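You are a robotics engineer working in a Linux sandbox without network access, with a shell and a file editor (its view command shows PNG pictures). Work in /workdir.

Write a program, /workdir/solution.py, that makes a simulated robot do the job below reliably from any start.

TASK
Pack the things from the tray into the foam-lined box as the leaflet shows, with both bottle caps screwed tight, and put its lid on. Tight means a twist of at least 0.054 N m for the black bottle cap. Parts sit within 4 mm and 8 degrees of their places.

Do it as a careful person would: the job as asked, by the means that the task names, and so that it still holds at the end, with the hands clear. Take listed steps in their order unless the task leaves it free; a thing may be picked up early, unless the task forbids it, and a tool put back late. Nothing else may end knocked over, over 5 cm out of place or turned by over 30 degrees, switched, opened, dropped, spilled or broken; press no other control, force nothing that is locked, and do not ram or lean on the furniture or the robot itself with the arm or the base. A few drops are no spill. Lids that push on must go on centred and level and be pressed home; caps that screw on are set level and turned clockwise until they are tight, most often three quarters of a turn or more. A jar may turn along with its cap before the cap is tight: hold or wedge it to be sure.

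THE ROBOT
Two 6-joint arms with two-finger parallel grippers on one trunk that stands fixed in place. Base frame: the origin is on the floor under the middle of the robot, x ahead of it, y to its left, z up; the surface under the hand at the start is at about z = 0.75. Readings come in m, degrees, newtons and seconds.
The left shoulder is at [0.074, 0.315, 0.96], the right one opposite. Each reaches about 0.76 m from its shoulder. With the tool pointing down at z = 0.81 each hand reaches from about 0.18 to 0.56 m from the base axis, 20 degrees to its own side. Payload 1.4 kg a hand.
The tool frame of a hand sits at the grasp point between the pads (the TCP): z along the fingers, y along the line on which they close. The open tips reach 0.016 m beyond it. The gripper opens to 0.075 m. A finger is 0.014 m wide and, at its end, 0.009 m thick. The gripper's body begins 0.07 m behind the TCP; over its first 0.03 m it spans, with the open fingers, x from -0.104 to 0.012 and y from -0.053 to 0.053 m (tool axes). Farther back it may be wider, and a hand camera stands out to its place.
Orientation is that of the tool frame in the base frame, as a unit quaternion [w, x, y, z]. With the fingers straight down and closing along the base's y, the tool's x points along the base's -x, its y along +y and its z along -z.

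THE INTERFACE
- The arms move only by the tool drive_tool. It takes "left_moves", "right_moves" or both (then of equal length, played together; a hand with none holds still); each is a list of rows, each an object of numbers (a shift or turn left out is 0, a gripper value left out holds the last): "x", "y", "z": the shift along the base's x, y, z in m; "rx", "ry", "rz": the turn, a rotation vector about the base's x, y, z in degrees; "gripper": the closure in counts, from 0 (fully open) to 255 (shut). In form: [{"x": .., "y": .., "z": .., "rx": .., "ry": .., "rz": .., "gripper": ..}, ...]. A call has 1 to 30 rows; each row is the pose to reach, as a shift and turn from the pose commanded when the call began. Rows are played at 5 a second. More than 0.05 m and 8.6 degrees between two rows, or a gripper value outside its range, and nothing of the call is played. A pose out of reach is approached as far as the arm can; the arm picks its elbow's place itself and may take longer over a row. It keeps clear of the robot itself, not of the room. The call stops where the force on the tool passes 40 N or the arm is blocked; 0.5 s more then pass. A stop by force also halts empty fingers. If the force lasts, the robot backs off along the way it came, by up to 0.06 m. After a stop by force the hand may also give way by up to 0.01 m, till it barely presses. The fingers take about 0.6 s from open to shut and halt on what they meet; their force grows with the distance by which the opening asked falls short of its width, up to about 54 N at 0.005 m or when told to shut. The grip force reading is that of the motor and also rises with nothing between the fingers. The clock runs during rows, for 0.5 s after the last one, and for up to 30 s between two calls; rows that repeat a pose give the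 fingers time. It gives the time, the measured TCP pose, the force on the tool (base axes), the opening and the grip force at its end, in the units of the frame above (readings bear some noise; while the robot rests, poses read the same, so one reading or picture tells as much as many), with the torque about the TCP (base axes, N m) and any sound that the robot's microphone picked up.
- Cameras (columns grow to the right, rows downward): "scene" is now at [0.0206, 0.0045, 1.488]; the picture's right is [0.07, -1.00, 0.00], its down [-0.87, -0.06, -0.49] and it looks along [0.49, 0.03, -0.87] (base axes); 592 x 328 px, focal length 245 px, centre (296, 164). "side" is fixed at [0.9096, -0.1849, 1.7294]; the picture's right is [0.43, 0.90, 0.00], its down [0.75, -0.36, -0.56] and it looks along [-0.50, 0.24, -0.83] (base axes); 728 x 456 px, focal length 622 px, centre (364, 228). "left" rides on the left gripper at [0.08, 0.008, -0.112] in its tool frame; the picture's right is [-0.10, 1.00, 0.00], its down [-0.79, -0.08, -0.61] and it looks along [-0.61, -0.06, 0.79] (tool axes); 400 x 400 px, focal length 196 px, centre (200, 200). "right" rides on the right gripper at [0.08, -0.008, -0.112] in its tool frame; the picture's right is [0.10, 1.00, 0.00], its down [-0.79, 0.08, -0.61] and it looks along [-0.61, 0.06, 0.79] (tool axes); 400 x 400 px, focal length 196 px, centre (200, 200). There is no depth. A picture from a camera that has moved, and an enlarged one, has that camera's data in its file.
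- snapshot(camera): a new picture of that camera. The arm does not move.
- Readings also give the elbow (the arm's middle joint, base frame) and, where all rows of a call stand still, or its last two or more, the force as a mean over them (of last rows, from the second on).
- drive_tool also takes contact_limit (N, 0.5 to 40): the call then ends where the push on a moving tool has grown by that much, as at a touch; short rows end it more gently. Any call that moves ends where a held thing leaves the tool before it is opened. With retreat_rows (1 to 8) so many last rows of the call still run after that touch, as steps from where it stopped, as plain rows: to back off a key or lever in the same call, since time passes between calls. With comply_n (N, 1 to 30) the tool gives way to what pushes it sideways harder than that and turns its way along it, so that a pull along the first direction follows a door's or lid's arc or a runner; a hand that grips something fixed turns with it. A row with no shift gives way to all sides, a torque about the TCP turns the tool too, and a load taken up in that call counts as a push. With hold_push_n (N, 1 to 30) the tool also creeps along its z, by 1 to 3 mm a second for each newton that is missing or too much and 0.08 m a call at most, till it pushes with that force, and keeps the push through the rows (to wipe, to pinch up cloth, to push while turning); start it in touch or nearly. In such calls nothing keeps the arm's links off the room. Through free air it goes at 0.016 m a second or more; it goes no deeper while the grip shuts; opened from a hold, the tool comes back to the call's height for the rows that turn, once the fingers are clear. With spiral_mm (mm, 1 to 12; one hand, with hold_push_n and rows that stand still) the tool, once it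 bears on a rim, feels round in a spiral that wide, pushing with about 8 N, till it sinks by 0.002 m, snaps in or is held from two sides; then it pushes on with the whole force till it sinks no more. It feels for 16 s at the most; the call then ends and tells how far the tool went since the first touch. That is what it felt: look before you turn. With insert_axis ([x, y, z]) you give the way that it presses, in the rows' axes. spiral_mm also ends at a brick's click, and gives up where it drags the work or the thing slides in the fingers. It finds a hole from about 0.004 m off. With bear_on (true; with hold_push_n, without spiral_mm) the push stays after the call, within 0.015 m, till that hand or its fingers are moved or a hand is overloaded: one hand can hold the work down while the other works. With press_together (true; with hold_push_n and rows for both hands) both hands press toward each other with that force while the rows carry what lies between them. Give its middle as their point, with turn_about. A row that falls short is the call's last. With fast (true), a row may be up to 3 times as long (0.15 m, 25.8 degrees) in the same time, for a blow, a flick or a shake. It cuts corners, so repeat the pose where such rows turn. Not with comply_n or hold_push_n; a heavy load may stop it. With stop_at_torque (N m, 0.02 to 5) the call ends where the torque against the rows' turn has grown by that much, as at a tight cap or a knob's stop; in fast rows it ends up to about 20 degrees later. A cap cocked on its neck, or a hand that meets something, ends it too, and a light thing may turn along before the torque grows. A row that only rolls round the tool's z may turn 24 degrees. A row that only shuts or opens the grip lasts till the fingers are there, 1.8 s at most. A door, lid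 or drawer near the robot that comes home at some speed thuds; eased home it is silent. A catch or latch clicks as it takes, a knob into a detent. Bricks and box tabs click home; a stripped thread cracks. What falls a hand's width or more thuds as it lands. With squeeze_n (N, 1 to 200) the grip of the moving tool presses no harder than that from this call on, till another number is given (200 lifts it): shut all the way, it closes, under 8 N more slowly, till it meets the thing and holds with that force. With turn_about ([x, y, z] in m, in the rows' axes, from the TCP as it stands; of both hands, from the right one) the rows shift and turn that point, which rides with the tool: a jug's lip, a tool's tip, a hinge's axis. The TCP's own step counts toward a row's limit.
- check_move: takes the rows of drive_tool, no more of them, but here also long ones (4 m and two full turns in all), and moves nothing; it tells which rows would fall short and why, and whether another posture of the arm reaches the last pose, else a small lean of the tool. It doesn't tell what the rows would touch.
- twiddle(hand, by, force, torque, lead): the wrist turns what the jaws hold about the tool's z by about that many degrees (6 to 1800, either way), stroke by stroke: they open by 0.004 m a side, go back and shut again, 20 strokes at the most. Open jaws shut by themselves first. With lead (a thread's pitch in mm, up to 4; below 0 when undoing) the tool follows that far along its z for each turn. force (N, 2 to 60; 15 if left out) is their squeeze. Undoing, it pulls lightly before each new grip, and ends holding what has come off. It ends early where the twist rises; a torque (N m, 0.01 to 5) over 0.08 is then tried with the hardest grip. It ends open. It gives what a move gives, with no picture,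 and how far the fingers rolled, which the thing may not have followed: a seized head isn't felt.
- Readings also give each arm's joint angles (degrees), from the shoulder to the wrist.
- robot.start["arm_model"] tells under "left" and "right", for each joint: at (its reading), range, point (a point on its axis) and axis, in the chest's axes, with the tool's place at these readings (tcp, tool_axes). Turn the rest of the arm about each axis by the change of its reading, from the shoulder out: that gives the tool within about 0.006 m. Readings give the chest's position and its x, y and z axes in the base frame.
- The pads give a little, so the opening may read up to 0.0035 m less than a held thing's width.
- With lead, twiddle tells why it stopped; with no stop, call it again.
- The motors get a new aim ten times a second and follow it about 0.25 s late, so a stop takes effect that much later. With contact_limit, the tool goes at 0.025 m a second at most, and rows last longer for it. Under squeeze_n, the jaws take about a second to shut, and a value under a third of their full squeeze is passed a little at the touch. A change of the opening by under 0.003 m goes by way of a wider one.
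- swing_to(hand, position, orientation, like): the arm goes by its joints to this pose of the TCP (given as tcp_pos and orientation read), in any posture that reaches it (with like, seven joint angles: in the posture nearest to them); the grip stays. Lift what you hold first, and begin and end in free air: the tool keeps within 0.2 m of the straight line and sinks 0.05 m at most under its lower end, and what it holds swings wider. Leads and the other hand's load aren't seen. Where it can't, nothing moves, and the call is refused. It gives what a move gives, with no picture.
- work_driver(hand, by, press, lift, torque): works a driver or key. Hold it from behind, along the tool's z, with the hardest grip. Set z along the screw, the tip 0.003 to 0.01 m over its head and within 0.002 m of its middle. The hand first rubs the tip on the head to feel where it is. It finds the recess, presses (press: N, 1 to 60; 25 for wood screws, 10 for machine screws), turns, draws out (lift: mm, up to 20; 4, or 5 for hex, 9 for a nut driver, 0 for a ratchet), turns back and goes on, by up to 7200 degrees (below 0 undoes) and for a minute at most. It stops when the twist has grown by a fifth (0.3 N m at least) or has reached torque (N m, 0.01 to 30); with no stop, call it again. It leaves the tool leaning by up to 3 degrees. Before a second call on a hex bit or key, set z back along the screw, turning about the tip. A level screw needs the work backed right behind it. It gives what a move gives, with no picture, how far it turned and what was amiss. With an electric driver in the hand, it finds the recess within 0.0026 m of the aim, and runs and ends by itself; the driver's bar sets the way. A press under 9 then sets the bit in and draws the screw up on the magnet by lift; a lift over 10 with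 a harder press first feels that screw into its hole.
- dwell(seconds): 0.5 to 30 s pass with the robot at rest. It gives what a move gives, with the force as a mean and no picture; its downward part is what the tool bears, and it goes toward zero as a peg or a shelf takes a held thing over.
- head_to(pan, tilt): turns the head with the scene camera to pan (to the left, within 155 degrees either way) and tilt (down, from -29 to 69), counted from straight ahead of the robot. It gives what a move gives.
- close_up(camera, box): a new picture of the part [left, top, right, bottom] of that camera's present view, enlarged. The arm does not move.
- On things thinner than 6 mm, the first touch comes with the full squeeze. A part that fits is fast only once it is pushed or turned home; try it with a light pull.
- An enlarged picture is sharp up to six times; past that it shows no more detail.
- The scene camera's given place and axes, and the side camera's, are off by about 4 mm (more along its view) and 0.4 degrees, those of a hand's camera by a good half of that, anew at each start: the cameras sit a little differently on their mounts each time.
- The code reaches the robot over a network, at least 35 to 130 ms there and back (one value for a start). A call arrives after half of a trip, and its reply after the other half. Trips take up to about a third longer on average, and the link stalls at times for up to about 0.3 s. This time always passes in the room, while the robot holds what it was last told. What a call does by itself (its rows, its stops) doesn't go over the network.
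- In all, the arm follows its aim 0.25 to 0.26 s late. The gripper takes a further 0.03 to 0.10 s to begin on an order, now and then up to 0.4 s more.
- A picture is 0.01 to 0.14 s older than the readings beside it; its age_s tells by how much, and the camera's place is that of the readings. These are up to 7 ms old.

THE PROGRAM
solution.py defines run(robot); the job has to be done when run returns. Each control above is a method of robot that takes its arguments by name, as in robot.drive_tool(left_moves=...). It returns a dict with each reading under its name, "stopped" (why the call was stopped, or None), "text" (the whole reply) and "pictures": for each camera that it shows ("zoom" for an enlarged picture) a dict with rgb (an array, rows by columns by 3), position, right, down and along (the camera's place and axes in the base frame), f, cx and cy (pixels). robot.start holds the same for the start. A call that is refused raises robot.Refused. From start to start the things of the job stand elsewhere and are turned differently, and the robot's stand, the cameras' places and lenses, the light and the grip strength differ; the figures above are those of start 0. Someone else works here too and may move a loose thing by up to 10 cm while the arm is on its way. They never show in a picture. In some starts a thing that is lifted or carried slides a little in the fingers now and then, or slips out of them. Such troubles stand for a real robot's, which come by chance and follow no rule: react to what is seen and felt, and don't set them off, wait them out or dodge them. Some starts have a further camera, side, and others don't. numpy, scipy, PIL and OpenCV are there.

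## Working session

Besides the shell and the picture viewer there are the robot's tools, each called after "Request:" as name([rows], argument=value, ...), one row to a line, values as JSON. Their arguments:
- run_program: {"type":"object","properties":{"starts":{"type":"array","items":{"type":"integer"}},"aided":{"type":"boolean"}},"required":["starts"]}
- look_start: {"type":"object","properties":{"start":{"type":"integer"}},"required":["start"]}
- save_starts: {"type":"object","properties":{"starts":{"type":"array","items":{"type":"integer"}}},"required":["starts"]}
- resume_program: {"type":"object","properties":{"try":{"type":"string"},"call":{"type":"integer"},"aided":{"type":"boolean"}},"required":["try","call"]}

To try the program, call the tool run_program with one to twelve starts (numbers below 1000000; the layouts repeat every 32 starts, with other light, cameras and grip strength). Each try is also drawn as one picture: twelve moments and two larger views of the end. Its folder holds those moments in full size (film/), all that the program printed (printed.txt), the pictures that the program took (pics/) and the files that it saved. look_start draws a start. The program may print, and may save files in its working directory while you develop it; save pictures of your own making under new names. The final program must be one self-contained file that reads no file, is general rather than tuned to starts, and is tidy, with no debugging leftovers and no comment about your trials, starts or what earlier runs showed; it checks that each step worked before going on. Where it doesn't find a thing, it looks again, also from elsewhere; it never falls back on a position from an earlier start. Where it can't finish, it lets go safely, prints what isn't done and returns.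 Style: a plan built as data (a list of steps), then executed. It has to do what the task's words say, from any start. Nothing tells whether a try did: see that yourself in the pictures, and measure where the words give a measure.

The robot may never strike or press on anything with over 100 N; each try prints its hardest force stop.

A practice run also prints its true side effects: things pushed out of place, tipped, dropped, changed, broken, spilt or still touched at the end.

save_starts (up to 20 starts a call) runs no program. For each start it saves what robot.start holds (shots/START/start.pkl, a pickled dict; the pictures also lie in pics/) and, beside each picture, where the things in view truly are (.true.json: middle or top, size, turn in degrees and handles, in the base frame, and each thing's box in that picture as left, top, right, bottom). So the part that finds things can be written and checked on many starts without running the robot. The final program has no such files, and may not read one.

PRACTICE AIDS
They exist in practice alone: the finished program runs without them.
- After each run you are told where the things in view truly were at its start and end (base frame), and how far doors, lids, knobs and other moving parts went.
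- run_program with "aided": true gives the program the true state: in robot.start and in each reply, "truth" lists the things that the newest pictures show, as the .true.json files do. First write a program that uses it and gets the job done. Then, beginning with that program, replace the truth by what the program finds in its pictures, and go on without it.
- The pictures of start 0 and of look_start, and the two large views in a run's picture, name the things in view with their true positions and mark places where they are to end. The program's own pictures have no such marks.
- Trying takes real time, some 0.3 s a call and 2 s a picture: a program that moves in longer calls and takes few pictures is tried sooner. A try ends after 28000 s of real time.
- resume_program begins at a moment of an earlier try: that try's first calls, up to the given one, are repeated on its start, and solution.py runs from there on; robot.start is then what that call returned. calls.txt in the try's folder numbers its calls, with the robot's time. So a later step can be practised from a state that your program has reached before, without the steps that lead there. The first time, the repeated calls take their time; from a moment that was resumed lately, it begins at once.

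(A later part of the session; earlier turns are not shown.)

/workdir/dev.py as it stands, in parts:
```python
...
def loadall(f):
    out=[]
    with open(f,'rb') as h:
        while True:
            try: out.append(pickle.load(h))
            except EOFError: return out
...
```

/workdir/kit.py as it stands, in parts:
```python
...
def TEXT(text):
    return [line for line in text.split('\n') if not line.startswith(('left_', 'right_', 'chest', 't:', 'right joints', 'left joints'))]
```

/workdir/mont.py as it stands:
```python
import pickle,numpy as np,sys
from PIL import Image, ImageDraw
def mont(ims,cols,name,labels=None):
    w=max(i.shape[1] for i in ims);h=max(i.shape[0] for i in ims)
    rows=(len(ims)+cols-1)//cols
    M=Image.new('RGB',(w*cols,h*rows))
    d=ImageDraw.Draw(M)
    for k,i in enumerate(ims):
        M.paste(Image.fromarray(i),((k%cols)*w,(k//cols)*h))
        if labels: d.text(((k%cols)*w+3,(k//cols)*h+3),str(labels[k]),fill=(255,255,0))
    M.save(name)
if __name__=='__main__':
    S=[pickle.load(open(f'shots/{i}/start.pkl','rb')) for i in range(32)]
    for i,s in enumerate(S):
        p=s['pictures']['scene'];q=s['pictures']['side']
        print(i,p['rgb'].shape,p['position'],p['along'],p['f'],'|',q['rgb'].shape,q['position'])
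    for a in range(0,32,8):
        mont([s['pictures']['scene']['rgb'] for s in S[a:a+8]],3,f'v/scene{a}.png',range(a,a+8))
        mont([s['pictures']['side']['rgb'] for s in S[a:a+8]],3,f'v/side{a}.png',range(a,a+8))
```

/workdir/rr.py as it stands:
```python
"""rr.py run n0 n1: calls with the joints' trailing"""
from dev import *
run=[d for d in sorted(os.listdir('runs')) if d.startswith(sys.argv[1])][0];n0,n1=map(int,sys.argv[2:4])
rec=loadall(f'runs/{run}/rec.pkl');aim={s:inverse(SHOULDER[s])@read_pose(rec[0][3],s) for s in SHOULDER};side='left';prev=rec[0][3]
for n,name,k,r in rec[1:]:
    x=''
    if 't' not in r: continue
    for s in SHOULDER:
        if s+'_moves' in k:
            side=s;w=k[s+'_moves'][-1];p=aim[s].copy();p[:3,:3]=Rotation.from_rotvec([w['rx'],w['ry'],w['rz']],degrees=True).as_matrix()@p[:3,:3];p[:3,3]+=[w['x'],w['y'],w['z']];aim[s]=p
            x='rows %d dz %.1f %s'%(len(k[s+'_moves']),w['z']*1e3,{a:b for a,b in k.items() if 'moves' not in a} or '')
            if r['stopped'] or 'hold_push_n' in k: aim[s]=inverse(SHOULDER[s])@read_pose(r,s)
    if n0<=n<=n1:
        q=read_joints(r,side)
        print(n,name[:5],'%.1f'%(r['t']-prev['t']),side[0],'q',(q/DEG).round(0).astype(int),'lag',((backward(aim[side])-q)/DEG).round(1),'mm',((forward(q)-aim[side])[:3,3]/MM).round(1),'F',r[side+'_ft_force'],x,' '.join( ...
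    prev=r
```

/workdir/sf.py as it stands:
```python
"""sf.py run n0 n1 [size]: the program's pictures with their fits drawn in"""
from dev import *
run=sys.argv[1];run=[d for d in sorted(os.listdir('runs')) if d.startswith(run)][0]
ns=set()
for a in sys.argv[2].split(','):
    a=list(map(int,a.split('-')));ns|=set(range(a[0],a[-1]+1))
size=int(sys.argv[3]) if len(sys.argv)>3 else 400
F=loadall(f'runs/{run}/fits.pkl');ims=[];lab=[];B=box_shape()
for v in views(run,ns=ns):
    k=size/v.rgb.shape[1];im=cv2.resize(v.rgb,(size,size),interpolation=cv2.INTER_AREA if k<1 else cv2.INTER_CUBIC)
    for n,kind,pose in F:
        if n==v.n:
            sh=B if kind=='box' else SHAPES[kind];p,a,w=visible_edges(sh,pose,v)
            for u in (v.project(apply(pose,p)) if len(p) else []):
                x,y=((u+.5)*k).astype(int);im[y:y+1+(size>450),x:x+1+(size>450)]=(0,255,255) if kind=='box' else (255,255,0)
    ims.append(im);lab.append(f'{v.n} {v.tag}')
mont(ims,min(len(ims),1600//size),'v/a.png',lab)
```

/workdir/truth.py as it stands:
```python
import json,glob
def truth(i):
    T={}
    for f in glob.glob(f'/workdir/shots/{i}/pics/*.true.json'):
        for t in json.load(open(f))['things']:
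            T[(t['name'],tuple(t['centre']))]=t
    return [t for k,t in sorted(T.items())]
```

Request:
run_program(starts=[2,4,5,17], aided=true)

```text
start 2: the program ran to its end; ended at 382 s after 327 calls; force stops 0; side effects: kit pack1 is still touched; picture: runs/015_start2/film.png
truly, at the start (base frame, m): foam-lined travel box middle [0.477, -0.111, 0.795], turned -89.0 degrees; brown bath oil bottle middle [0.528, 0.228, 0.785], turned -78.0 degrees; teal mouthwash bottle middle [0.41, 0.132, 0.785], turned -36.0 degrees; blue travel battery middle [0.673, 0.285, 0.787], turned -90.0 degrees; blue travel battery middle [0.658, 0.123, 0.787], turned -108.0 degrees; pink soap carton middle [0.41, 0.346, 0.782], turned 169.0 degrees; black travel adaptor middle [0.609, 0.31, 0.785], turned -90.0 degrees; white mat heater middle [0.766, 0.169, 0.786], turned -51.0 degrees; orange cube charger middle [0.553, 0.153, 0.782], turned 10.0 degrees; white cable reel middle [0.609, 0.12, 0.784], turned -90.0 degrees; red cable reel middle [0.563, 0.341, 0.784], turned 0.0 degrees; white shower gel tube middle [0.539, 0.297, 0.792], turned 16.0 degrees; green hand cream tube middle [0.599, 0.234, 0.792], turned 66.0 degrees; yellow plaster carton middle [0.488, 0.174, 0.779], turned -121.0 degrees; purple cotton bud carton middle [0.545, 0.115, 0.79], turned -90.0 degrees; beige thread carton middle [0.481, 0.248, 0.777], turned -90.0 degrees
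truly, at the end (base frame, m): foam-lined travel box middle [0.477, -0.111, 0.795], turned -89.0 degrees; brown bath oil bottle middle [0.422, -0.094, 0.791], turned -89.0 degrees; teal mouthwash bottle middle [0.422, -0.13, 0.791], turned -89.0 degrees; blue travel battery middle [0.473, 0.168, 0.934], turned 34.0 degrees; blue travel battery middle [0.658, 0.123, 0.787], turned -108.0 degrees; pink soap carton middle [0.538, -0.11, 0.788], turned 91.0 degrees; black travel adaptor middle [0.609, 0.31, 0.785], turned -90.0 degrees; white mat heater middle [0.766, 0.169, 0.786], turned -51.0 degrees; orange cube charger middle [0.553, 0.153, 0.782], turned 10.0 degrees; white cable reel middle [0.609, 0.12, 0.784], turned -90.0 degrees; red cable reel middle [0.563, 0.341, 0.784], turned 0.0 degrees; white shower gel tube middle [0.539, 0.297, 0.792], turned 16.0 degrees; green hand cream tube middle [0.599, 0.234, 0.792], turned 66.0 degrees; yellow plaster carton middle [0.488, 0.174, 0.779], turned -121.0 degrees; purple cotton bud carton middle [0.545, 0.115, 0.79], turned -90.0 degrees; beige thread carton middle [0.481, 0.248, 0.777], turned -90.0 degrees
inverse(arm.held), LIFT), self.surroundings(part))
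    ~~~~~~~~~~^^^^^^^^^^^^^^^^^^^^^^^^^^^^^^^^^^^^^^^^^^^^^^^^^^^^^^^^^^^^^^^^^^^^^^^
  File "/workdir/kit.py", line 832, in travel
    raise Trouble(f'the {self.side} arm was stopped: {stopped}')
kit.Trouble: the left arm was stopped: out of reach

start 4: the program ran to its end; ended at 435 s after 416 calls; force stops 0; side effects: none; picture: runs/015_start4/film.png
truly, at the start (base frame, m): foam-lined travel box middle [0.404, -0.108, 0.795], turned -89.0 degrees; brown bath oil bottle middle [0.404, 0.183, 0.785], turned 94.0 degrees; teal mouthwash bottle middle [0.367, 0.248, 0.785], turned -90.0 degrees; blue travel battery middle [0.623, 0.285, 0.787], turned -90.0 degrees; blue travel battery middle [0.704, 0.18, 0.783], turned -76.0 degrees; pink soap carton middle [0.491, 0.099, 0.782], turned 149.0 degrees; black travel adaptor middle [0.545, 0.289, 0.785], turned -121.0 degrees; white mat heater middle [0.609, 0.185, 0.79], turned 105.0 degrees; orange cube charger middle [0.453, 0.145, 0.782], turned 1.0 degrees; white cable reel middle [0.559, 0.12, 0.784], turned -90.0 degrees; red cable reel middle [0.386, 0.094, 0.784], turned 61.0 degrees; white shower gel tube middle [0.434, 0.097, 0.792], turned 52.0 degrees; green hand cream tube middle [0.444, 0.299, 0.792], turned 124.0 degrees; yellow plaster carton middle [0.367, 0.182, 0.779], turned -90.0 degrees; purple cotton bud carton middle [0.544, 0.211, 0.79], turned -145.0 degrees; beige thread carton middle [0.431, 0.248, 0.777], turned -90.0 degrees
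truly, at the end (base frame, m): foam-lined travel box middle [0.404, -0.108, 0.795], turned -89.0 degrees; brown bath oil bottle middle [0.348, -0.09, 0.791], turned 91.0 degrees; teal mouthwash bottle middle [0.349, -0.126, 0.791], turned -89.0 degrees; blue travel battery middle [0.379, 0.284, 0.8], turned 92.0 degrees; blue travel battery middle [0.704, 0.18, 0.783], turned -76.0 degrees; pink soap carton middle [0.464, -0.107, 0.788], turned 90.0 degrees; black travel adaptor middle [0.545, 0.289, 0.785], turned -121.0 degrees; white mat heater middle [0.609, 0.185, 0.79], turned 105.0 degrees; orange cube charger middle [0.453, 0.145, 0.782], turned 1.0 degrees; white cable reel middle [0.559, 0.12, 0.784], turned -90.0 degrees; red cable reel middle [0.386, 0.094, 0.784], turned 61.0 degrees; white shower gel tube middle [0.434, 0.097, 0.792], turned 52.0 degrees; green hand cream tube middle [0.444, 0.299, 0.792], turned 124.0 degrees; yellow plaster carton middle [0.367, 0.182, 0.779], turned -90.0 degrees; purple cotton bud carton middle [0.544, 0.211, 0.79], turned -145.0 degrees; beige thread carton middle [0.431, 0.248, 0.777], turned -90.0 degrees
~~~~~~~^^^^^^^^^^^^^^^^
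  File "/workdir/kit.py", line 1365, in pick
    self.sight(arm, part, spread(0.3, 0.5))
    ~~~~~~~~~~^^^^^^^^^^^^^^^^^^^^^^^^^^^^^
  File "/workdir/kit.py", line 1202, in sight
    raise Lost(f'the {part.kind} is not where it was')
kit.Lost: the battery is not where it was

start 5: the program ran to its end; ended at 391 s after 331 calls; force stops 0; side effects: kit soap is still touched; kit adaptor is still touched; picture: runs/015_start5/film.png
truly, at the start (base frame, m): foam-lined travel box middle [0.493, -0.15, 0.795], turned -95.0 degrees; brown bath oil bottle middle [0.479, 0.133, 0.785], turned -91.0 degrees; teal mouthwash bottle middle [0.549, 0.215, 0.785], turned -5.0 degrees; blue travel battery middle [0.672, 0.233, 0.787], turned -91.0 degrees; blue travel battery middle [0.67, 0.093, 0.787], turned -91.0 degrees; pink soap carton middle [0.601, 0.142, 0.782], turned -84.0 degrees; black travel adaptor middle [0.598, 0.217, 0.785], turned 102.0 degrees; white mat heater middle [0.787, 0.105, 0.786], turned 162.0 degrees; orange cube charger middle [0.434, 0.167, 0.782], turned 87.0 degrees; white cable reel middle [0.6, 0.037, 0.784], turned -19.0 degrees; red cable reel middle [0.498, 0.284, 0.784], turned -123.0 degrees; white shower gel tube middle [0.45, 0.263, 0.792], turned -104.0 degrees; green hand cream tube middle [0.593, 0.08, 0.792], turned -177.0 degrees; yellow plaster carton middle [0.41, 0.121, 0.779], turned -11.0 degrees; purple cotton bud carton middle [0.438, 0.211, 0.79], turned 63.0 degrees; beige thread carton middle [0.537, 0.067, 0.777], turned -157.0 degrees
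truly, at the end (base frame, m): foam-lined travel box middle [0.493, -0.15, 0.795], turned -95.0 degrees; brown bath oil bottle middle [0.441, -0.128, 0.791], turned -95.0 degrees; teal mouthwash bottle middle [0.437, -0.164, 0.791], turned -95.0 degrees; blue travel battery middle [0.672, 0.233, 0.787], turned -91.0 degrees; blue travel battery middle [0.67, 0.093, 0.787], turned -91.0 degrees; pink soap carton middle [0.601, 0.142, 0.782], turned -84.0 degrees; black travel adaptor middle [0.603, 0.216, 0.786], turned 103.0 degrees; white mat heater middle [0.787, 0.105, 0.786], turned 162.0 degrees; orange cube charger middle [0.434, 0.167, 0.782], turned 87.0 degrees; white cable reel middle [0.6, 0.037, 0.784], turned -19.0 degrees; red cable reel middle [0.498, 0.284, 0.784], turned -123.0 degrees; white shower gel tube middle [0.45, 0.263, 0.792], turned -104.0 degrees; green hand cream tube middle [0.593, 0.08, 0.792], turned -177.0 degrees; yellow plaster carton middle [0.41, 0.121, 0.779], turned -11.0 degrees; purple cotton bud carton middle [0.438, 0.211, 0.79], turned 63.0 degrees; beige thread carton middle [0.537, 0.067, 0.777], turned -157.0 degrees
~~~~~^^^^^^^^^^^^^^^^^^^^^^^
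  File "/workdir/kit.py", line 1324, in carry
    self.pick(arm, part, leg)
    ~~~~~~~~~^^^^^^^^^^^^^^^^
  File "/workdir/kit.py", line 1364, in pick
    raise Trouble(f'the fingers did not get round the {part.kind}')
kit.Trouble: the fingers did not get round the soap

start 17: the program ran to its end; ended at 526 s after 534 calls; force stops 0; side effects: none; picture: runs/015_start17/film.png
truly, at the start (base frame, m): foam-lined travel box middle [0.351, -0.06, 0.795], turned -89.0 degrees; brown bath oil bottle middle [0.377, 0.274, 0.785], turned 164.0 degrees; teal mouthwash bottle middle [0.444, 0.368, 0.785], turned 69.0 degrees; blue travel battery middle [0.523, 0.335, 0.787], turned -90.0 degrees; blue travel battery middle [0.523, 0.195, 0.787], turned -90.0 degrees; pink soap carton middle [0.316, 0.348, 0.782], turned 95.0 degrees; black travel adaptor middle [0.51, 0.481, 0.781], turned -1.0 degrees; white mat heater middle [0.615, 0.265, 0.786], turned -170.0 degrees; orange cube charger middle [0.395, 0.23, 0.782], turned -90.0 degrees; white cable reel middle [0.595, 0.147, 0.78], turned -174.0 degrees; red cable reel middle [0.31, 0.282, 0.784], turned 107.0 degrees; white shower gel tube middle [0.472, 0.275, 0.792], turned 176.0 degrees; green hand cream tube middle [0.357, 0.355, 0.792], turned 107.0 degrees; yellow plaster carton middle [0.465, 0.171, 0.779], turned -147.0 degrees; purple cotton bud carton middle [0.286, 0.171, 0.79], turned -4.0 degrees; beige thread carton middle [0.275, 0.355, 0.777], turned 95.0 degrees
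truly, at the end (base frame, m): foam-lined travel box middle [0.351, -0.06, 0.795], turned -89.0 degrees; brown bath oil bottle middle [0.295, -0.042, 0.791], turned 91.0 degrees; teal mouthwash bottle middle [0.295, -0.08, 0.791], turned 90.0 degrees; blue travel battery middle [0.41, 0.019, 0.793], turned 91.0 degrees; blue travel battery middle [0.366, 0.154, 0.787], turned 0.0 degrees; pink soap carton middle [0.411, -0.059, 0.788], turned 91.0 degrees; black travel adaptor middle [0.51, 0.481, 0.781], turned -1.0 degrees; white mat heater middle [0.615, 0.265, 0.786], turned -170.0 degrees; orange cube charger middle [0.395, 0.23, 0.782], turned -90.0 degrees; white cable reel middle [0.595, 0.147, 0.78], turned -174.0 degrees; red cable reel middle [0.31, 0.282, 0.784], turned 107.0 degrees; white shower gel tube middle [0.472, 0.275, 0.792], turned 176.0 degrees; green hand cream tube middle [0.357, 0.355, 0.792], turned 107.0 degrees; yellow plaster carton middle [0.465, 0.171, 0.779], turned -147.0 degrees; purple cotton bud carton middle [0.286, 0.171, 0.79], turned -4.0 degrees; beige thread carton middle [0.275, 0.355, 0.777], turned 95.0 degrees
~~^^^^^^^^^^^^^^^^^^^^^^^
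  File "/workdir/kit.py", line 1324, in carry
    self.pick(arm, part, leg)
    ~~~~~~~~~^^^^^^^^^^^^^^^^
  File "/workdir/kit.py", line 1364, in pick
    raise Trouble(f'the fingers did not get round the {part.kind}')
kit.Trouble: the fingers did not get round the battery
```

```bash
cd /workdir; grep -v "^  \|^Trace" runs/015_start4/log.txt | cut -c1-200; echo; grep -v "^  \|^Trace" runs/015_start5/log.txt | tail -22| cut -c1-200
```

```text
[67 58s 8c] cal right [0.4 0.4 0.3 0.3 0.3 0.3 0.3 0.3 0.4 0.5]
[83 76s 9c] lid 0.96 793 [-4.7 0.2 -0.4 | 0.0 -0.1 -0.1]
[118 122s 16c] cal left [0.5 0.6 0.6 0.2 0.2 0.7 0.9 0.4 0.4 0.4]
[158 183s 19c] tray 0.9 383 [0.5 -4.1 1.7 | 0.0 0.0 -0.3]
[158 183s 20c] teal bottle left final cost 3.1 slant 15 tilt 0 [-3.365  0.    50.557] [0. 1. 0.]
[165 189s 20c]  sight 0.64 135 [1.7 -1.0 0.1 | 0.0 0.0 0.7]
[168 192s 20c]  sight 0.62 143 [-0.1 0.1 -0.7 | 0.0 -0.1 -0.2]
[169 193s 20c]  down [-0.2 -0.1 -1.9 | 0.1 -0.0 0.1] [ 0.4 -0.6  0.1]
[172 195s 20c]  sight 0.69 144 [0.2 0.1 -0.2 | 0.0 0.0 0.0]
[173 196s 20c]  grip 0.0231 0.024 [0.0 -0.1 0.7 | -0.0 -0.1 -0.3] [-0.7  0.6  0.3]
[176 199s 20c]  hold 0.75 0.73 122 [0.4 0.2 0.3 | 0.0 -0.2 0.0] [0.7 0.3 -0.2 | 0.2 0.4 -0.0]
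[176 199s 20c]  opening 0.0231
[180 204s 21c]  hold 0.77 0.79 121 [0.9 -0.4 0.1 | -0.0 -0.6 -0.0] [0.7 -0.3 0.5 | 0.0 0.6 0.0]
[180 204s 21c]  box 0.93 734 [0.2 1.4 -0.2 | 0.0 -0.1 0.1]
[191 212s 21c]  hold 0.75 0.75 122 [1.1 0.3 0.2 | -0.3 -0.7 0.1] [0.8 0.4 -0.5 | 0.4 0.6 -0.1]
[191 212s 21c]  box 0.94 220 [0.7 -1.0 0.1 | -0.0 0.1 -0.1]
[191 212s 21c]  at [-0.9 1.4 12.6 | -0.3 -0.0 0.3]
[197 218s 21c]  in [0.4 0.3 -15.6 | 0.2 -0.5 0.1] [ 0.7 -1.8 -0.6]
[204 223s 21c]  sight 0.77 127 [0.1 0.0 -0.4 | -0.2 -1.1 -0.0]
[204 223s 21c]  box 0.93 207 [0.1 -0.0 0.3 | -0.1 -0.2 0.0]
[204 223s 21c]  seated [0.1 0.1 -0.6 | -0.1 -0.9 -0.1]
[204 223s 22c] brown bottle left final cost 3.1 slant 15 tilt 0 [ 3.365  0.    50.557] [ 0. -1.  0.]
[206 227s 22c]  sight 0.72 134 [0.5 1.1 -0.3 | -0.2 0.0 -1.4]
[209 230s 22c]  sight 0.62 143 [-0.8 -0.5 0.1 | -0.2 -0.1 -0.2]
[210 231s 22c]  down [-1.0 0.1 -0.7 | -0.1 0.0 0.1] [ 2.1 -0.4 -0.4]
[211 231s 22c]  sight 0.61 143 [-0.3 -0.2 0.4 | 0.3 -0.1 0.1]
[212 232s 22c]  grip 0.0229 0.024 [-0.9 -0.1 -0.4 | -0.1 0.0 0.1] [0.  0.2 0.7]
[215 236s 22c]  hold 0.28 0.54 128 [0.6 -0.0 -0.6 | -0.5 -0.0 0.0] [2.1 0.2 -10.7 | 0.3 3.2 0.0]
[215 236s 22c]  opening 0.0225
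[222 242s 23c]  hold 0.65 0.77 139 [0.6 0.5 -0.1 | -0.0 -0.4 0.1] [-2.7 -0.0 -6.5 | -0.0 -2.1 0.1]
[222 242s 23c]  box 0.88 774 [0.9 -1.2 0.0 | -0.0 -0.1 0.1]
[232 249s 23c]  hold 0.74 0.74 136 [-0.4 -0.3 -0.2 | -0.2 0.4 -0.0] [-1.0 -0.3 0.1 | -0.2 1.2 0.0]
[232 249s 23c]  box 0.93 282 [-0.6 1.7 -0.1 | 0.1 0.0 -0.2]
[232 249s 23c]  at [-0.5 -3.1 12.9 | -0.4 0.4 -0.0]
[238 255s 23c]  in [-0.8 -0.2 -11.1 | -0.3 0.4 -0.0] [ 0.2 -0.1 -0.1]
[243 260s 23c]  sight 0.77 126 [0.1 0.4 -0.0 | 0.1 1.0 0.2]
[243 260s 23c]  box 0.92 139 [-0.2 -0.4 0.3 | 0.1 -0.0 0.1]
[243 260s 23c]  seated [0.3 0.7 -0.3 | 0.1 1.0 0.1]
[243 260s 23c] saved 1
[243 260s 24c] soap left rest cost 5.2 slant 15 tilt 0 [ 1.553  0.    45.796] [ 0. -1.  0.]
[245 264s 25c]  sight 0.85 106 [1.0 0.9 -0.1 | 0.1 0.1 0.4]
[248 266s 25c]  sight 0.85 108 [-0.4 -1.0 -0.3 | -0.0 0.0 -0.0]
[249 268s 25c]  down [0.7 -0.9 0.4 | 0.2 0.1 0.1] [ 0.1 -0.5  0.7]
[255 270s 25c]  sight 0.87 106 [-0.2 -0.2 -0.2 | -0.1 0.1 0.1]
[256 272s 25c]  grip 0.0195 0.02 [2.0 -0.7 1.6 | 0.2 0.2 0.1] [ 0.  -0.5  1.8]
[259 275s 25c]  hold 0.87 0.88 86 [-1.2 0.3 1.1 | 0.5 0.3 -0.1] [-1.4 0.3 0.8 | 0.4 0.2 -0.1]
[259 275s 25c]  opening 0.0195
[261 278s 25c]  hold 0.92 0.93 87 [-1.1 0.1 0.9 | 0.2 0.1 -0.1] [-1.4 0.2 0.7 | 0.3 0.0 -0.2]
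[264 282s 25c]  set down [0.2 1.0 -1.2 | -0.0 -0.1 -0.0] [-0.5 -0.1  3.1]
[273 289s 25c]  sight 0.9 108 [0.4 1.9 -1.3 | -0.1 -0.0 -0.0]
[274 294s 26c] soap right final cost 2.7 slant 30 tilt 0 [ 0.    5.   48.66] [1. 0. 0.]
[281 303s 26c]  sight 0.85 108 [0.6 -0.9 -0.6 | -0.2 0.0 0.1]
[288 307s 26c]  sight 0.85 106 [0.1 0.3 0.1 | 0.1 -0.1 -0.0]
[289 309s 26c]  down [-0.6 -0.3 -0.3 | 0.1 -0.0 -0.1] [-0.3  0.6  0.8]
[295 312s 26c]  sight 0.87 106 [0.2 -0.3 -0.4 | 0.1 -0.0 -0.0]
[296 313s 26c]  grip 0.033 0.034 [-0.4 -0.4 0.3 | 0.1 -0.1 -0.1] [-0.3 -2.   0.3]
[304 319s 26c]  hold 0.89 0.89 88 [0.3 -0.5 0.0 | -0.3 0.1 0.0] [0.3 -0.5 0.0 | -0.3 0.1 0.0]
[304 319s 26c]  opening 0.033
[311 324s 26c]  hold 0.89 0.91 85 [0.4 -0.1 0.3 | 0.3 -0.1 -0.1] [0.4 -0.4 -0.2 | 1.3 -0.0 0.0]
[311 324s 27c]  box 0.94 632 [0.9 0.4 0.2 | -0.2 -0.1 -0.0]
[319 330s 27c]  hold 0.92 0.92 86 [0.4 -0.2 0.2 | -0.1 -0.1 0.2] [0.4 -0.2 0.3 | -0.2 -0.2 0.3]
[319 330s 27c]  box 0.92 203 [-0.1 -0.4 0.0 | -0.1 0.1 0.1]
[319 330s 27c]  at [0.1 1.0 10.9 | -0.2 0.0 0.3]
[324 335s 27c]  in [0.3 0.1 -17.7 | -0.1 -0.1 -0.2] [-0.3 -0.1 -0.1]
[332 341s 27c]  sight 0.96 88 [-0.0 0.3 -0.7 | -0.5 0.1 -0.5]
[332 341s 27c]  box 0.9 112 [-0.3 0.1 -0.3 | 0.1 -0.1 -0.1]
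[332 341s 27c]  seated [0.3 0.3 -0.4 | -0.6 0.2 -0.4]
[333 347s 28c] left battery left askew cost 5.8 slant 20 tilt 20 [ 0.    -0.969 51.193] [0.    0.94  0.342]
[340 355s 29c]  sight 0.88 116 [-1.5 2.3 -0.1 | -0.0 -0.1 0.5]
[345 359s 29c]  sight 0.76 192 [0.1 -3.3 -0.9 | 0.2 -0.1 0.0]
[346 361s 29c]  down [-0.3 2.9 -3.2 | -0.5 -0.1 0.1] [0.6 0.4 0. ]
[348 362s 29c]  sight 0.82 245 [-0.2 0.5 0.2 | -0.1 0.0 -0.1]
[349 364s 29c]  grip 0.0226 0.036000000000000004 [0.2 0.7 -1.0 | 0.1 0.3 0.0] [-6.2  1.   0.3]
[357 370s 29c]  askew [(np.float64(0.81), '[0.7 0.3 -0.2 | 0.1 -0.3 0.1]'), (np.float64(0.82), '[0.6 0.5 -0.6 | 0.1 -0.1 0.2]'), (np.float64(0.49), '[0.8 -10.2 0.6 | -9.8 -0.2 0.3]'), (np.float64(0.42
[357 370s 29c]  hold 0.83 0.84 118 [0.0 0.0 -0.0 | 0.0 -0.0 0.0] [-0.2 0.1 -0.4 | 0.0 0.3 0.1]
[357 370s 29c]  opening 0.0226
[357 370s 30c]  replanned False 5.107431600815147
[361 379s 30c]  hold 0.9 0.91 118 [-0.4 -0.4 0.2 | -0.1 0.2 0.0] [-0.4 -0.3 0.5 | -0.1 0.2 0.0]
[367 386s 30c]  set down [-14.3 -15.1 -0.6 | -2.5 4.0 0.4] [-1.1  0.7 11.6]
[377 394s 30c]  sight 0.65 185 [2.4 -11.4 -0.0 | 0.1 0.0 0.4]
[377 394s 31c] left battery left final cost 3.0 slant 30 tilt -0 [ 6.5    0.    63.258] [ 0. -1.  0.]
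[379 401s 31c]  sight 0.92 176 [-10.6 1.0 -0.5 | 0.2 0.0 -0.1]
[381 403s 31c]  sight 0.86 176 [-0.6 -1.5 -0.1 | -0.0 0.0 -0.1]
[382 405s 31c]  down [-0.2 0.1 0.2 | -0.0 -0.0 0.1] [ 0.8 -0.2  0.7]
[383 405s 31c]  sight 0.86 176 [-0.1 -0.2 -0.5 | -0.1 0.2 -0.0]
[384 406s 31c]  grip 0.0226 0.023 [-0.0 -0.0 0.9 | -0.1 -0.1 0.1] [1.4 0.2 0.3]
[387 409s 31c]  hold 0.89 0.9 134 [-1.1 -0.4 0.0 | -0.3 0.7 0.0] [-0.4 -0.3 0.6 | -0.2 0.1 -0.0]
[387 409s 31c]  opening 0.0226
[387 409s 32c]  replanned False 5.27648953256616
[389 411s 32c]  hold 0.91 0.9 133 [-1.1 -0.3 0.1 | -0.2 0.5 -0.0] [-1.3 -0.5 0.8 | -0.2 1.6 0.2]
[395 418s 32c]  set down [-12.5 -2.6 8.4 | -0.2 2.9 0.0] [-1.7 -1.3 19.8]
[400 424s 32c]  sight 0.63 155 [-7.0 2.0 0.8 | 0.0 -0.0 2.3]
[400 424s 33c] left battery left final cost 3.0 slant 30 tilt -0 [ 6.5    0.    63.258] [ 0. -1.  0.]
[407 429s 33c]  sight 0.64 165 [-1.1 -1.1 0.1 | -0.0 -0.0 -0.6]
[409 430s 33c]  sight 0.54 185 [-0.5 1.3 0.3 | -0.1 0.0 1.6]
[410 432s 33c]  down [0.1 -0.6 -0.4 | -0.0 0.2 0.2] [0.5 0.3 0.3]
[416 435s 33c]  sight 0.28 185 [0.2 -0.3 -0.2 | 0.1 0.0 -0.2]
[416 435s 33c] Traceback (most recent call last):
kit.Lost: the battery is not where it was


[279 337s 28c]  replanned True 2.7634599260899133
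[287 346s 29c]  hold 0.7 0.7 123 [0.5 -0.8 -0.5 | -0.5 -0.0 -0.0] [-2.8 -0.4 -2.5 | -0.1 0.8 0.1]
[287 346s 29c]  box 0.84 665 [-0.5 1.1 0.2 | 0.2 0.2 0.0]
[295 352s 29c]  hold 0.55 0.61 118 [-0.5 0.1 -0.2 | 0.0 0.6 0.0] [-2.9 -0.3 -1.8 | 0.1 0.8 0.2]
[295 352s 29c]  box 0.87 174 [-0.4 -0.5 0.2 | -0.0 -0.1 0.1]
[295 352s 29c]  at [-0.3 0.8 11.1 | 0.5 0.4 -0.0]
[301 358s 29c]  in [-2.2 2.0 -4.2 | 0.4 0.5 0.0] [-0.2 -0.4  3.1]
[308 362s 29c]  hold 0.57 0.57 122 [0.7 -0.1 -0.3 | 0.3 -0.3 0.1] [-0.1 -0.5 -1.5 | 0.1 -1.2 0.1]
[308 362s 29c]  box 0.85 140 [0.6 -0.5 -0.5 | -0.0 -0.1 -0.2]
[308 362s 29c]  at [1.2 0.1 3.5 | 0.3 -1.0 0.5]
[314 368s 29c]  in [-1.5 1.6 -10.8 | 0.2 0.3 -0.2] [ 0.2 -0.6  0.3]
[323 376s 29c]  sight 0.67 120 [0.5 0.7 -0.3 | -0.8 0.9 0.3]
[323 376s 29c]  box 0.88 156 [-0.3 0.7 0.1 | -0.0 0.0 0.0]
[323 376s 29c]  seated [0.7 -0.1 -0.4 | -0.8 0.8 0.3]
[323 376s 29c] saved 1
[324 383s 31c] soap left rest cost 5.5 slant 30 tilt 0 [-3.     0.    45.196] [ 0. -1.  0.]
[328 388s 31c]  sight 0.82 89 [0.7 1.2 -0.8 | -0.1 0.0 0.3]
[330 390s 31c]  sight 0.95 54 [0.2 0.2 0.1 | -0.0 0.0 -0.4]
[331 391s 31c]  down [7.8 -3.2 -11.7 | 1.2 0.4 0.9] [-2.   0.4  2.3]
[331 391s 31c] Traceback (most recent call last):
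kit.Trouble: the fingers did not get round the soap
```

```bash
cd /workdir; grep -v "^  \|^Trace" runs/015_start2/log.txt | tail -12| cut -c1-300; echo; grep -v "^  \|^Trace" runs/015_start17/log.txt | tail -52| cut -c1-300
```

```text
[298 353s 29c]  sight 0.86 352 [-0.8 3.1 -0.5 | 0.1 -0.1 -0.2]
[305 358s 29c]  sight 0.77 338 [0.9 0.5 0.7 | 0.2 -0.1 0.1]
[306 359s 29c]  down [2.0 -3.0 2.6 | 0.2 0.0 0.0] [ 2.2  0.5 -0.3]
[316 366s 29c]  sight 0.72 332 [0.2 0.3 0.1 | 0.1 -0.1 -0.3]
[317 369s 29c]  grip 0.0229 0.044 [-4.0 -1.9 -7.5 | 0.7 -0.0 -0.5] [3.2 0.5 1.8]
[326 376s 30c]  askew [(np.float64(0.63), '[1.9 -0.6 0.1 | -0.4 -2.4 -0.8]'), (np.float64(0.53), '[-3.8 -2.6 -2.2 | -1.8 1.1 -1.9]'), (np.float64(0.38), '[0.2 -10.1 0.6 | -10.3 -0.7 -11.4]'), (np.float64(0.29), '[0.9 -10.6 1.1 | -16.0 -2.2 -11.7]')] [-1.9 -14.6 2.6 | -20.1 -0.0 -14.7]
[326 376s 30c]  hold 0.67 0.74 110 [-0.5 0.2 -0.1 | 0.2 -0.0 -0.2] [-2.3 -0.2 -10.0 | -0.1 3.4 -0.5]
[326 376s 30c]  opening 0.0225
[326 376s 30c]  replanned False 8.428147401344862
[327 382s 31c] Traceback (most recent call last):
kit.Trouble: the left arm was stopped: out of reach


[372 367s 29c]  sight 0.83 176 [0.7 0.4 0.1 | 0.1 -0.1 0.0]
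[372 367s 29c] left battery left final cost 2.3 slant 0 tilt 0 [ 0.  0. 65.] [ 0. -1.  0.]
[379 374s 29c]  sight 0.94 125 [0.6 2.0 -0.8 | -0.2 0.1 -0.4]
[388 380s 29c]  sight 0.94 172 [-0.7 0.2 -0.4 | -0.0 -0.0 0.1]
[389 382s 29c]  down [-1.0 -0.1 -0.3 | 0.4 -0.0 -0.2] [ 1.2 -0.5  0.6]
[395 385s 30c]  sight 0.92 153 [-0.0 -0.0 0.1 | -0.0 0.0 -0.0]
[396 386s 30c]  grip 0.0225 0.023 [-1.3 -0.1 0.6 | 0.2 0.1 -0.2] [ 1.1 -0.4  0.9]
[405 393s 30c]  hold 0.89 0.89 118 [0.2 -0.2 0.3 | -0.1 -0.3 -0.1] [0.2 -0.2 0.4 | -0.0 -0.3 -0.1]
[405 393s 30c]  opening 0.0225
[405 393s 30c]  replanned True 3.8593534422854185
[413 404s 31c]  hold 0.82 0.84 118 [-1.9 -0.6 0.3 | -0.3 0.8 -0.2] [-2.1 -0.5 1.1 | -0.1 0.1 -0.2]
[413 404s 31c]  box 0.94 582 [0.0 0.2 -0.0 | -0.0 0.1 0.0]
[413 404s 31c]  replanned False 4.547051731733863
[422 413s 31c]  hold 0.9 0.88 118 [0.2 -0.6 0.2 | -0.2 -0.3 0.1] [0.4 -2.3 1.2 | -1.6 -0.1 0.1]
[428 419s 31c]  set down [0.8 1.0 -3.8 | 0.1 -0.1 0.1] [-3.1  0.5 -2.5]
[436 425s 32c]  sight 0.8 185 [-1.0 0.5 -1.7 | 0.0 -0.1 0.1]
[436 425s 32c] left battery left final cost 2.3 slant 0 tilt -0 [ 0.  0. 65.] [ 0. -1.  0.]
[438 429s 32c]  sight 0.83 183 [0.2 0.8 -0.5 | -0.1 -0.0 -0.1]
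[441 432s 32c]  sight 0.84 176 [-0.3 -0.4 -0.6 | -0.0 -0.0 0.1]
[442 434s 32c]  down [0.4 -0.3 -0.3 | -0.0 -0.2 -0.0] [ 0.7 -0.3 -0.8]
[443 434s 32c]  sight 0.84 156 [-0.2 -0.3 -0.5 | -0.1 0.0 -0.1]
[444 435s 32c]  grip 0.0227 0.023 [0.8 -0.4 0.8 | 0.0 -0.0 0.0] [1.6 0.4 0.5]
[448 439s 33c]  hold 0.86 0.87 117 [-0.7 -0.4 -0.4 | -0.3 0.3 -0.2] [0.6 -1.7 1.4 | -0.9 -0.6 0.2]
[448 439s 33c]  opening 0.0227
[448 439s 33c]  replanned True 3.3496748131997354
[451 445s 33c]  hold 0.83 0.86 118 [0.3 -0.6 -0.3 | -0.1 -0.1 -0.0] [-2.5 -1.1 -0.4 | -0.5 0.4 0.1]
[451 445s 33c]  box 0.95 555 [0.5 -0.4 -0.4 | 0.0 -0.1 0.0]
[462 452s 33c]  hold 0.95 0.94 112 [-0.1 -0.7 -0.2 | -0.1 0.3 0.1] [-0.3 -0.6 1.0 | -0.1 0.5 0.0]
[462 452s 33c]  box 0.96 296 [0.4 0.9 -0.2 | 0.0 -0.1 -0.1]
[462 452s 33c]  at [-0.8 -1.4 13.5 | -0.1 0.3 0.2]
[466 457s 33c]  in [-0.1 0.2 -12.4 | -0.1 0.0 0.1] [ 0.  -0.9 -2.2]
[476 464s 34c]  sight 0.91 149 [-0.2 -0.1 1.1 | 0.0 0.2 0.0]
[476 464s 34c]  box 0.95 349 [-0.6 -0.2 -0.2 | -0.0 0.1 0.0]
[476 464s 34c]  seated [0.4 0.1 1.3 | 0.1 0.1 -0.0]
[476 464s 34c] right battery left rest cost 5.3 slant 0 tilt 0 [ 0.  0. 56.] [0. 1. 0.]
[481 472s 34c]  sight 0.9 125 [1.3 0.6 -0.8 | -0.1 -0.1 -0.3]
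[487 476s 34c]  sight 0.89 174 [0.4 0.6 -0.8 | 0.1 -0.1 0.1]
[488 478s 34c]  down [0.0 0.5 -0.5 | -0.1 0.0 0.1] [-0.2  0.   0.8]
[489 478s 34c]  sight 0.91 144 [-0.1 -0.1 -0.1 | 0.1 0.0 -0.0]
[490 479s 34c]  grip 0.0229 0.023 [-0.7 -0.0 -0.0 | -0.1 0.1 -0.2] [ 0.3 -0.4  1.6]
[499 485s 35c]  hold 0.9 0.9 118 [-0.7 0.1 -0.3 | -0.1 0.6 -0.1] [-0.7 0.1 -0.6 | -0.0 0.6 -0.2]
[499 485s 35c]  opening 0.0229
[503 491s 35c]  hold 0.85 0.85 120 [-0.7 0.1 -0.1 | -0.0 0.4 -0.0] [-0.7 0.0 -0.2 | -0.1 0.5 -0.0]
[506 495s 35c]  set down [-0.6 1.2 -3.1 | 0.0 0.2 0.2] [ 0.  -0.2 -0.9]
[512 500s 35c]  sight 0.83 178 [0.5 2.5 0.6 | 0.4 -0.1 0.2]
[513 504s 35c] right battery right final cost 3.1 slant 15 tilt -1 [-3.365  0.    64.557] [ 0. -1.  0.]
[521 516s 36c]  sight 0.87 108 [-0.2 -2.8 -0.3 | 0.1 0.0 -0.3]
[529 522s 36c]  sight 0.93 104 [-0.7 1.4 -0.9 | -0.2 -0.0 0.1]
[530 523s 36c]  down [1.2 -1.1 0.4 | 2.9 2.6 0.8] [1.  2.2 0.3]
[534 526s 36c] Traceback (most recent call last):
kit.Trouble: the fingers did not get round the battery
```

```bash
cd /workdir; python rr.py 015_start17 514 534 | cut -c1-260; python rr.py 015_start2 300 327 | cut -c1-330; python - <<'E'
from dev import *
for run,n in (('015_start2',327),('015_start17',530)):
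    rec=loadall(f'runs/{run}/rec.pkl');print(TEXT(rec[n][3]['text']))
E
python sf.py 015_start5 326-331 500; cp v/a.png v/b.png; python sf.py 015_start4 340-416 320
```

```text
514 drive 6.2 r q [ 39   4  14 -33   0  89] lag [ 0.2 -0.  -0.   0.1 -0.   0.3] mm [ 0.6 -0.9 -0.4] F [-1.0, -0.6, -0.9] rows 26 dz 8.7  
515 drive 3.6 r q [ 66  35  -4 -62 -18 115] lag [-0.   1.  -1.3  0.9  0.  -0.3] mm [-0.9 -1.7  2.8] F [-0.8, -1.0, 0.5] rows 15 dz -57.5  
517 drive 0.9 r q [ 66  35  -4 -62 -18 115] lag [-0.   1.  -1.3  0.9  0.  -0.3] mm [-0.9 -1.7  2.8] F [-0.9, -0.9, -1.0] rows 1 dz 0.0  
519 drive 0.9 r q [ 66  35  -4 -62 -18 115] lag [-0.   1.  -1.3  0.9  0.  -0.3] mm [-0.9 -1.7  2.8] F [-0.6, -1.0, 0.2] rows 1 dz 0.0  
521 drive 0.9 r q [ 66  35  -4 -62 -18 115] lag [ 0.   1.  -1.3  0.9  0.  -0.3] mm [-0.8 -1.7  2.8] F [-0.5, -0.7, -0.4] rows 1 dz 0.0  
522 drive 1.6 r q [ 66  43  -4 -65 -17 114] lag [-0.   0.4  0.  -0.1 -0.1 -0.1] mm [0.  1.1 4.1] F [-0.1, 0.6, 0.9] rows 5 dz -64.3  
523 drive 1.0 r q [ 65  50 -22 -42 -15 114] lag [-0.1  0.7 -1.   0.6  0.1  0.2] mm [-1.  -1.1  1.6] F [-2.6, -4.8, -0.8] rows 2 dz 2.5  
525 drive 0.9 r q [ 65  50 -22 -42 -14 114] lag [-0.1  0.8 -1.1  0.6  0.1  0.1] mm [-1.4 -0.6  2.6] F [-1.1, -1.6, -0.3] rows 1 dz 0.0  
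527 drive 0.9 r q [ 65  50 -22 -42 -14 114] lag [-0.1  0.8 -1.   0.6  0.1  0.1] mm [-1.3 -0.5  2.6] F [-1.3, -1.9, 0.2] rows 1 dz 0.0  
529 drive 0.9 r q [ 65  50 -22 -42 -14 114] lag [-0.1  0.8 -1.   0.6  0.1  0.1] mm [-1.3 -0.5  2.6] F [-0.3, -1.4, 0.7] rows 1 dz 0.0  
530 drive 1.7 r q [ 65  55 -25 -42 -15 114] lag [-0.1  0.1  0.5 -0.3  0.4  0.2] mm [0.6 1.5 4.2] F [1.0, 2.2, 0.3] rows 5 dz -33.3  
531 drive 0.8 r q [ 65  59 -34 -33 -14 115] lag [-0.1  0.2 -0.2  0.1  0.3 -0.1] mm [0.2 0.2 1.3] F [-1.9, -3.7, 0.5] rows 1 dz 2.3  
532 drive 0.8 r q [ 65  59 -33 -34 -14 114] lag [-0.1 -0.7  0.7 -0.3  0.4 -0.1] mm [ 0.5  0.5 -2. ] F [0.5, 2.4, -0.2] rows 1 dz 3.2  
533 drive 0.8 r q [ 65  58 -31 -35 -13 114] lag [-0.1 -0.  -0.7  0.4  0.3  0. ] mm [-0.6 -1.5 -2.8] F [-0.4, 1.4, -0.2] rows 1 dz 0.8  
534 drive 0.8 r q [ 65  58 -34 -33 -13 114] lag [-0.1  0.2  0.3 -0.2  0.2 -0.1] mm [0.4 1.  3.1] F [-0.6, -1.8, 0.1] rows 1 dz -2.2  
301 drive 1.0 l q [  2  68 -54 -41 -24 -76] lag [ 0.   0.1  0.5 -0.6 -0.1 -0.1] mm [-0.1  0.   3.2] F [-1.4, 0.0, 0.2] rows 1 dz 0.0  
303 drive 1.0 l q [  2  68 -54 -41 -24 -76] lag [ 0.   0.1  0.5 -0.6 -0.1 -0.1] mm [-0.1  0.   3.1] F [-1.6, 0.3, 0.6] rows 1 dz 0.0  
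305 drive 1.0 l q [  2  68 -54 -41 -24 -76] lag [ 0.   0.1  0.5 -0.6 -0.1 -0.1] mm [-0.1  0.1  3.1] F [-1.5, -0.4, 0.3] rows 1 dz 0.0  
306 drive 1.7 l q [  1  72 -55 -42 -24 -76] lag [-0.2  1.4 -1.8  0.8  0.   0.4] mm [-0.   2.   5.2] F [2.2, 0.5, -0.3] rows 5 dz -36.3  
307 drive 1.0 l q [  1  73 -56 -41 -24 -76] lag [-0.2  0.6 -1.1  0.6  0.   0.4] mm [0.1 2.2 1.4] F [-6.7, 0.0, -0.5] rows 1 dz 2.5  
308 drive 0.9 l q [  1  73 -57 -40 -24 -76] lag [-0.1 -0.1 -0.2 -0.3  0.   0.5] mm [-2.1  1.1 -2.9] F [4.2, 0.3, 0.2] rows 1 dz 9.8  
309 drive 0.9 l q [  1  72 -56 -41 -24 -76] lag [ 0.1 -0.1 -0.1 -0.3  0.   0.3] mm [-2.  -1.3 -2.3] F [-2.1, 0.0, -0.2] rows 1 dz -2.1  
310 drive 1.0 l q [  1  73 -56 -41 -24 -76] lag [ 0.1 -0.4 -0.3 -0.1  0.1 -0.1] mm [-2.8 -1.8 -5.9] F [0.2, 0.6, -1.1] rows 1 dz 3.4  
312 drive 1.0 l q [  1  73 -56 -41 -24 -76] lag [ 0.1 -0.4 -0.2 -0.2  0.1 -0.1] mm [-2.7 -1.8 -5.8] F [-0.5, -0.4, -0.5] rows 1 dz 0.0  
314 drive 1.2 l q [  1  73 -56 -41 -24 -76] lag [ 0.1 -0.4 -0.1 -0.2  0.1 -0.1] mm [-2.7 -1.8 -5.7] F [-0.1, 0.1, 0.1] rows 1 dz 0.0  
316 drive 1.0 l q [  1  72 -56 -41 -24 -76] lag [ 0.1 -0.  -1.   0.4  0.1 -0.1] mm [-2.7 -1.8 -5.6] F [-0.2, 0.3, -0.3] rows 1 dz 0.0  
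317 drive 2.6 l q [  1  71 -56 -39 -24 -76] lag [ 0.1  1.1 -0.9 -1.6  0.3 -0. ] mm [-7.1 -1.9  3.8] F [3.2, 0.5, 1.8] rows 1 dz 0.0 {'squeeze_n': 30} 
318 drive 1.5 l q [  1  72 -59 -34 -24 -76] lag [ 0.3 -0.7 -1.6 -0.7 -0.4 -0.2] mm [-10.8  -2.4 -18. ] F [6.4, 0.4, -2.9] rows 4 dz 24.7  
319 drive 1.8 l q [  2  67 -63 -30 -24 -76] lag [ 0.2 -0.9 -2.8 -0.1 -0.7 -0.3] mm [ -9.9  -0.5 -27.7] F [1.6, -0.6, -3.0] rows 6 dz 78.8  
320 drive 0.9 l q [  1  66 -65 -28 -24 -76] lag [ 0.2 -2.2  0.1 -2.7 -0.8 -0.5] mm [-11.9  -0.5 -28.1] F [-2.4, -0.6, -3.5] rows 1 dz 15.8  
322 drive 1.0 l q [  2  67 -67 -28 -25 -76] lag [ 0.2 -2.7  2.  -3.2 -0.7 -0.5] mm [ -9.2  -0.1 -22.4] F [3.7, 0.1, -1.9] rows 1 dz 0.0  
324 drive 1.0 l q [  2  67 -67 -28 -25 -76] lag [ 0.2 -2.7  2.  -3.2 -0.7 -0.5] mm [ -9.2  -0.1 -22.4] F [3.7, 0.4, -1.3] rows 1 dz 0.0  
326 drive 1.0 l q [  2  67 -66 -28 -25 -76] lag [ 0.2 -2.5  1.6 -3.1 -0.7 -0.5] mm [ -9.3  -0.1 -22.5] F [2.9, -0.2, -2.0] rows 1 dz 0.0  
327 drive 5.7 l q [-19  45 -45  -3  16  49] lag [-6.2 -5.8  6.3 11.2 12.  47.4] mm [ 36.8   6.1 -20.4] F [2.3, -1.1, -2.1] rows 26 dz 55.6  left hand out of reach, approached as far as the arm can: row 20 (row 20: joint 4 at its end (1 is at the shou
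['left hand out of reach, approached as far as the arm can: row 20 (row 20: joint 4 at its end (1 is at the shoulder); short by 0.004 m and 3.0 degrees)']
[]Traceback (most recent call last):
  File "/workdir/sf.py", line 9, in <module>
    for v in views(run,ns=ns):
             ~~~~~^^^^^^^^^^^
  File "/workdir/dev.py", line 70, in views
    v=View(dict(rgb=np.array(Image.open(F[d['n']]).convert('RGB')),f=d['f'],cx=d['c'][0]+.5,cy=d['c'][1]+.5),d['pose'],[(d['tool'],hand_solids(round(d['opening']/MM))[:10])])
                                        ~^^^^^^^^
KeyError: 340
```

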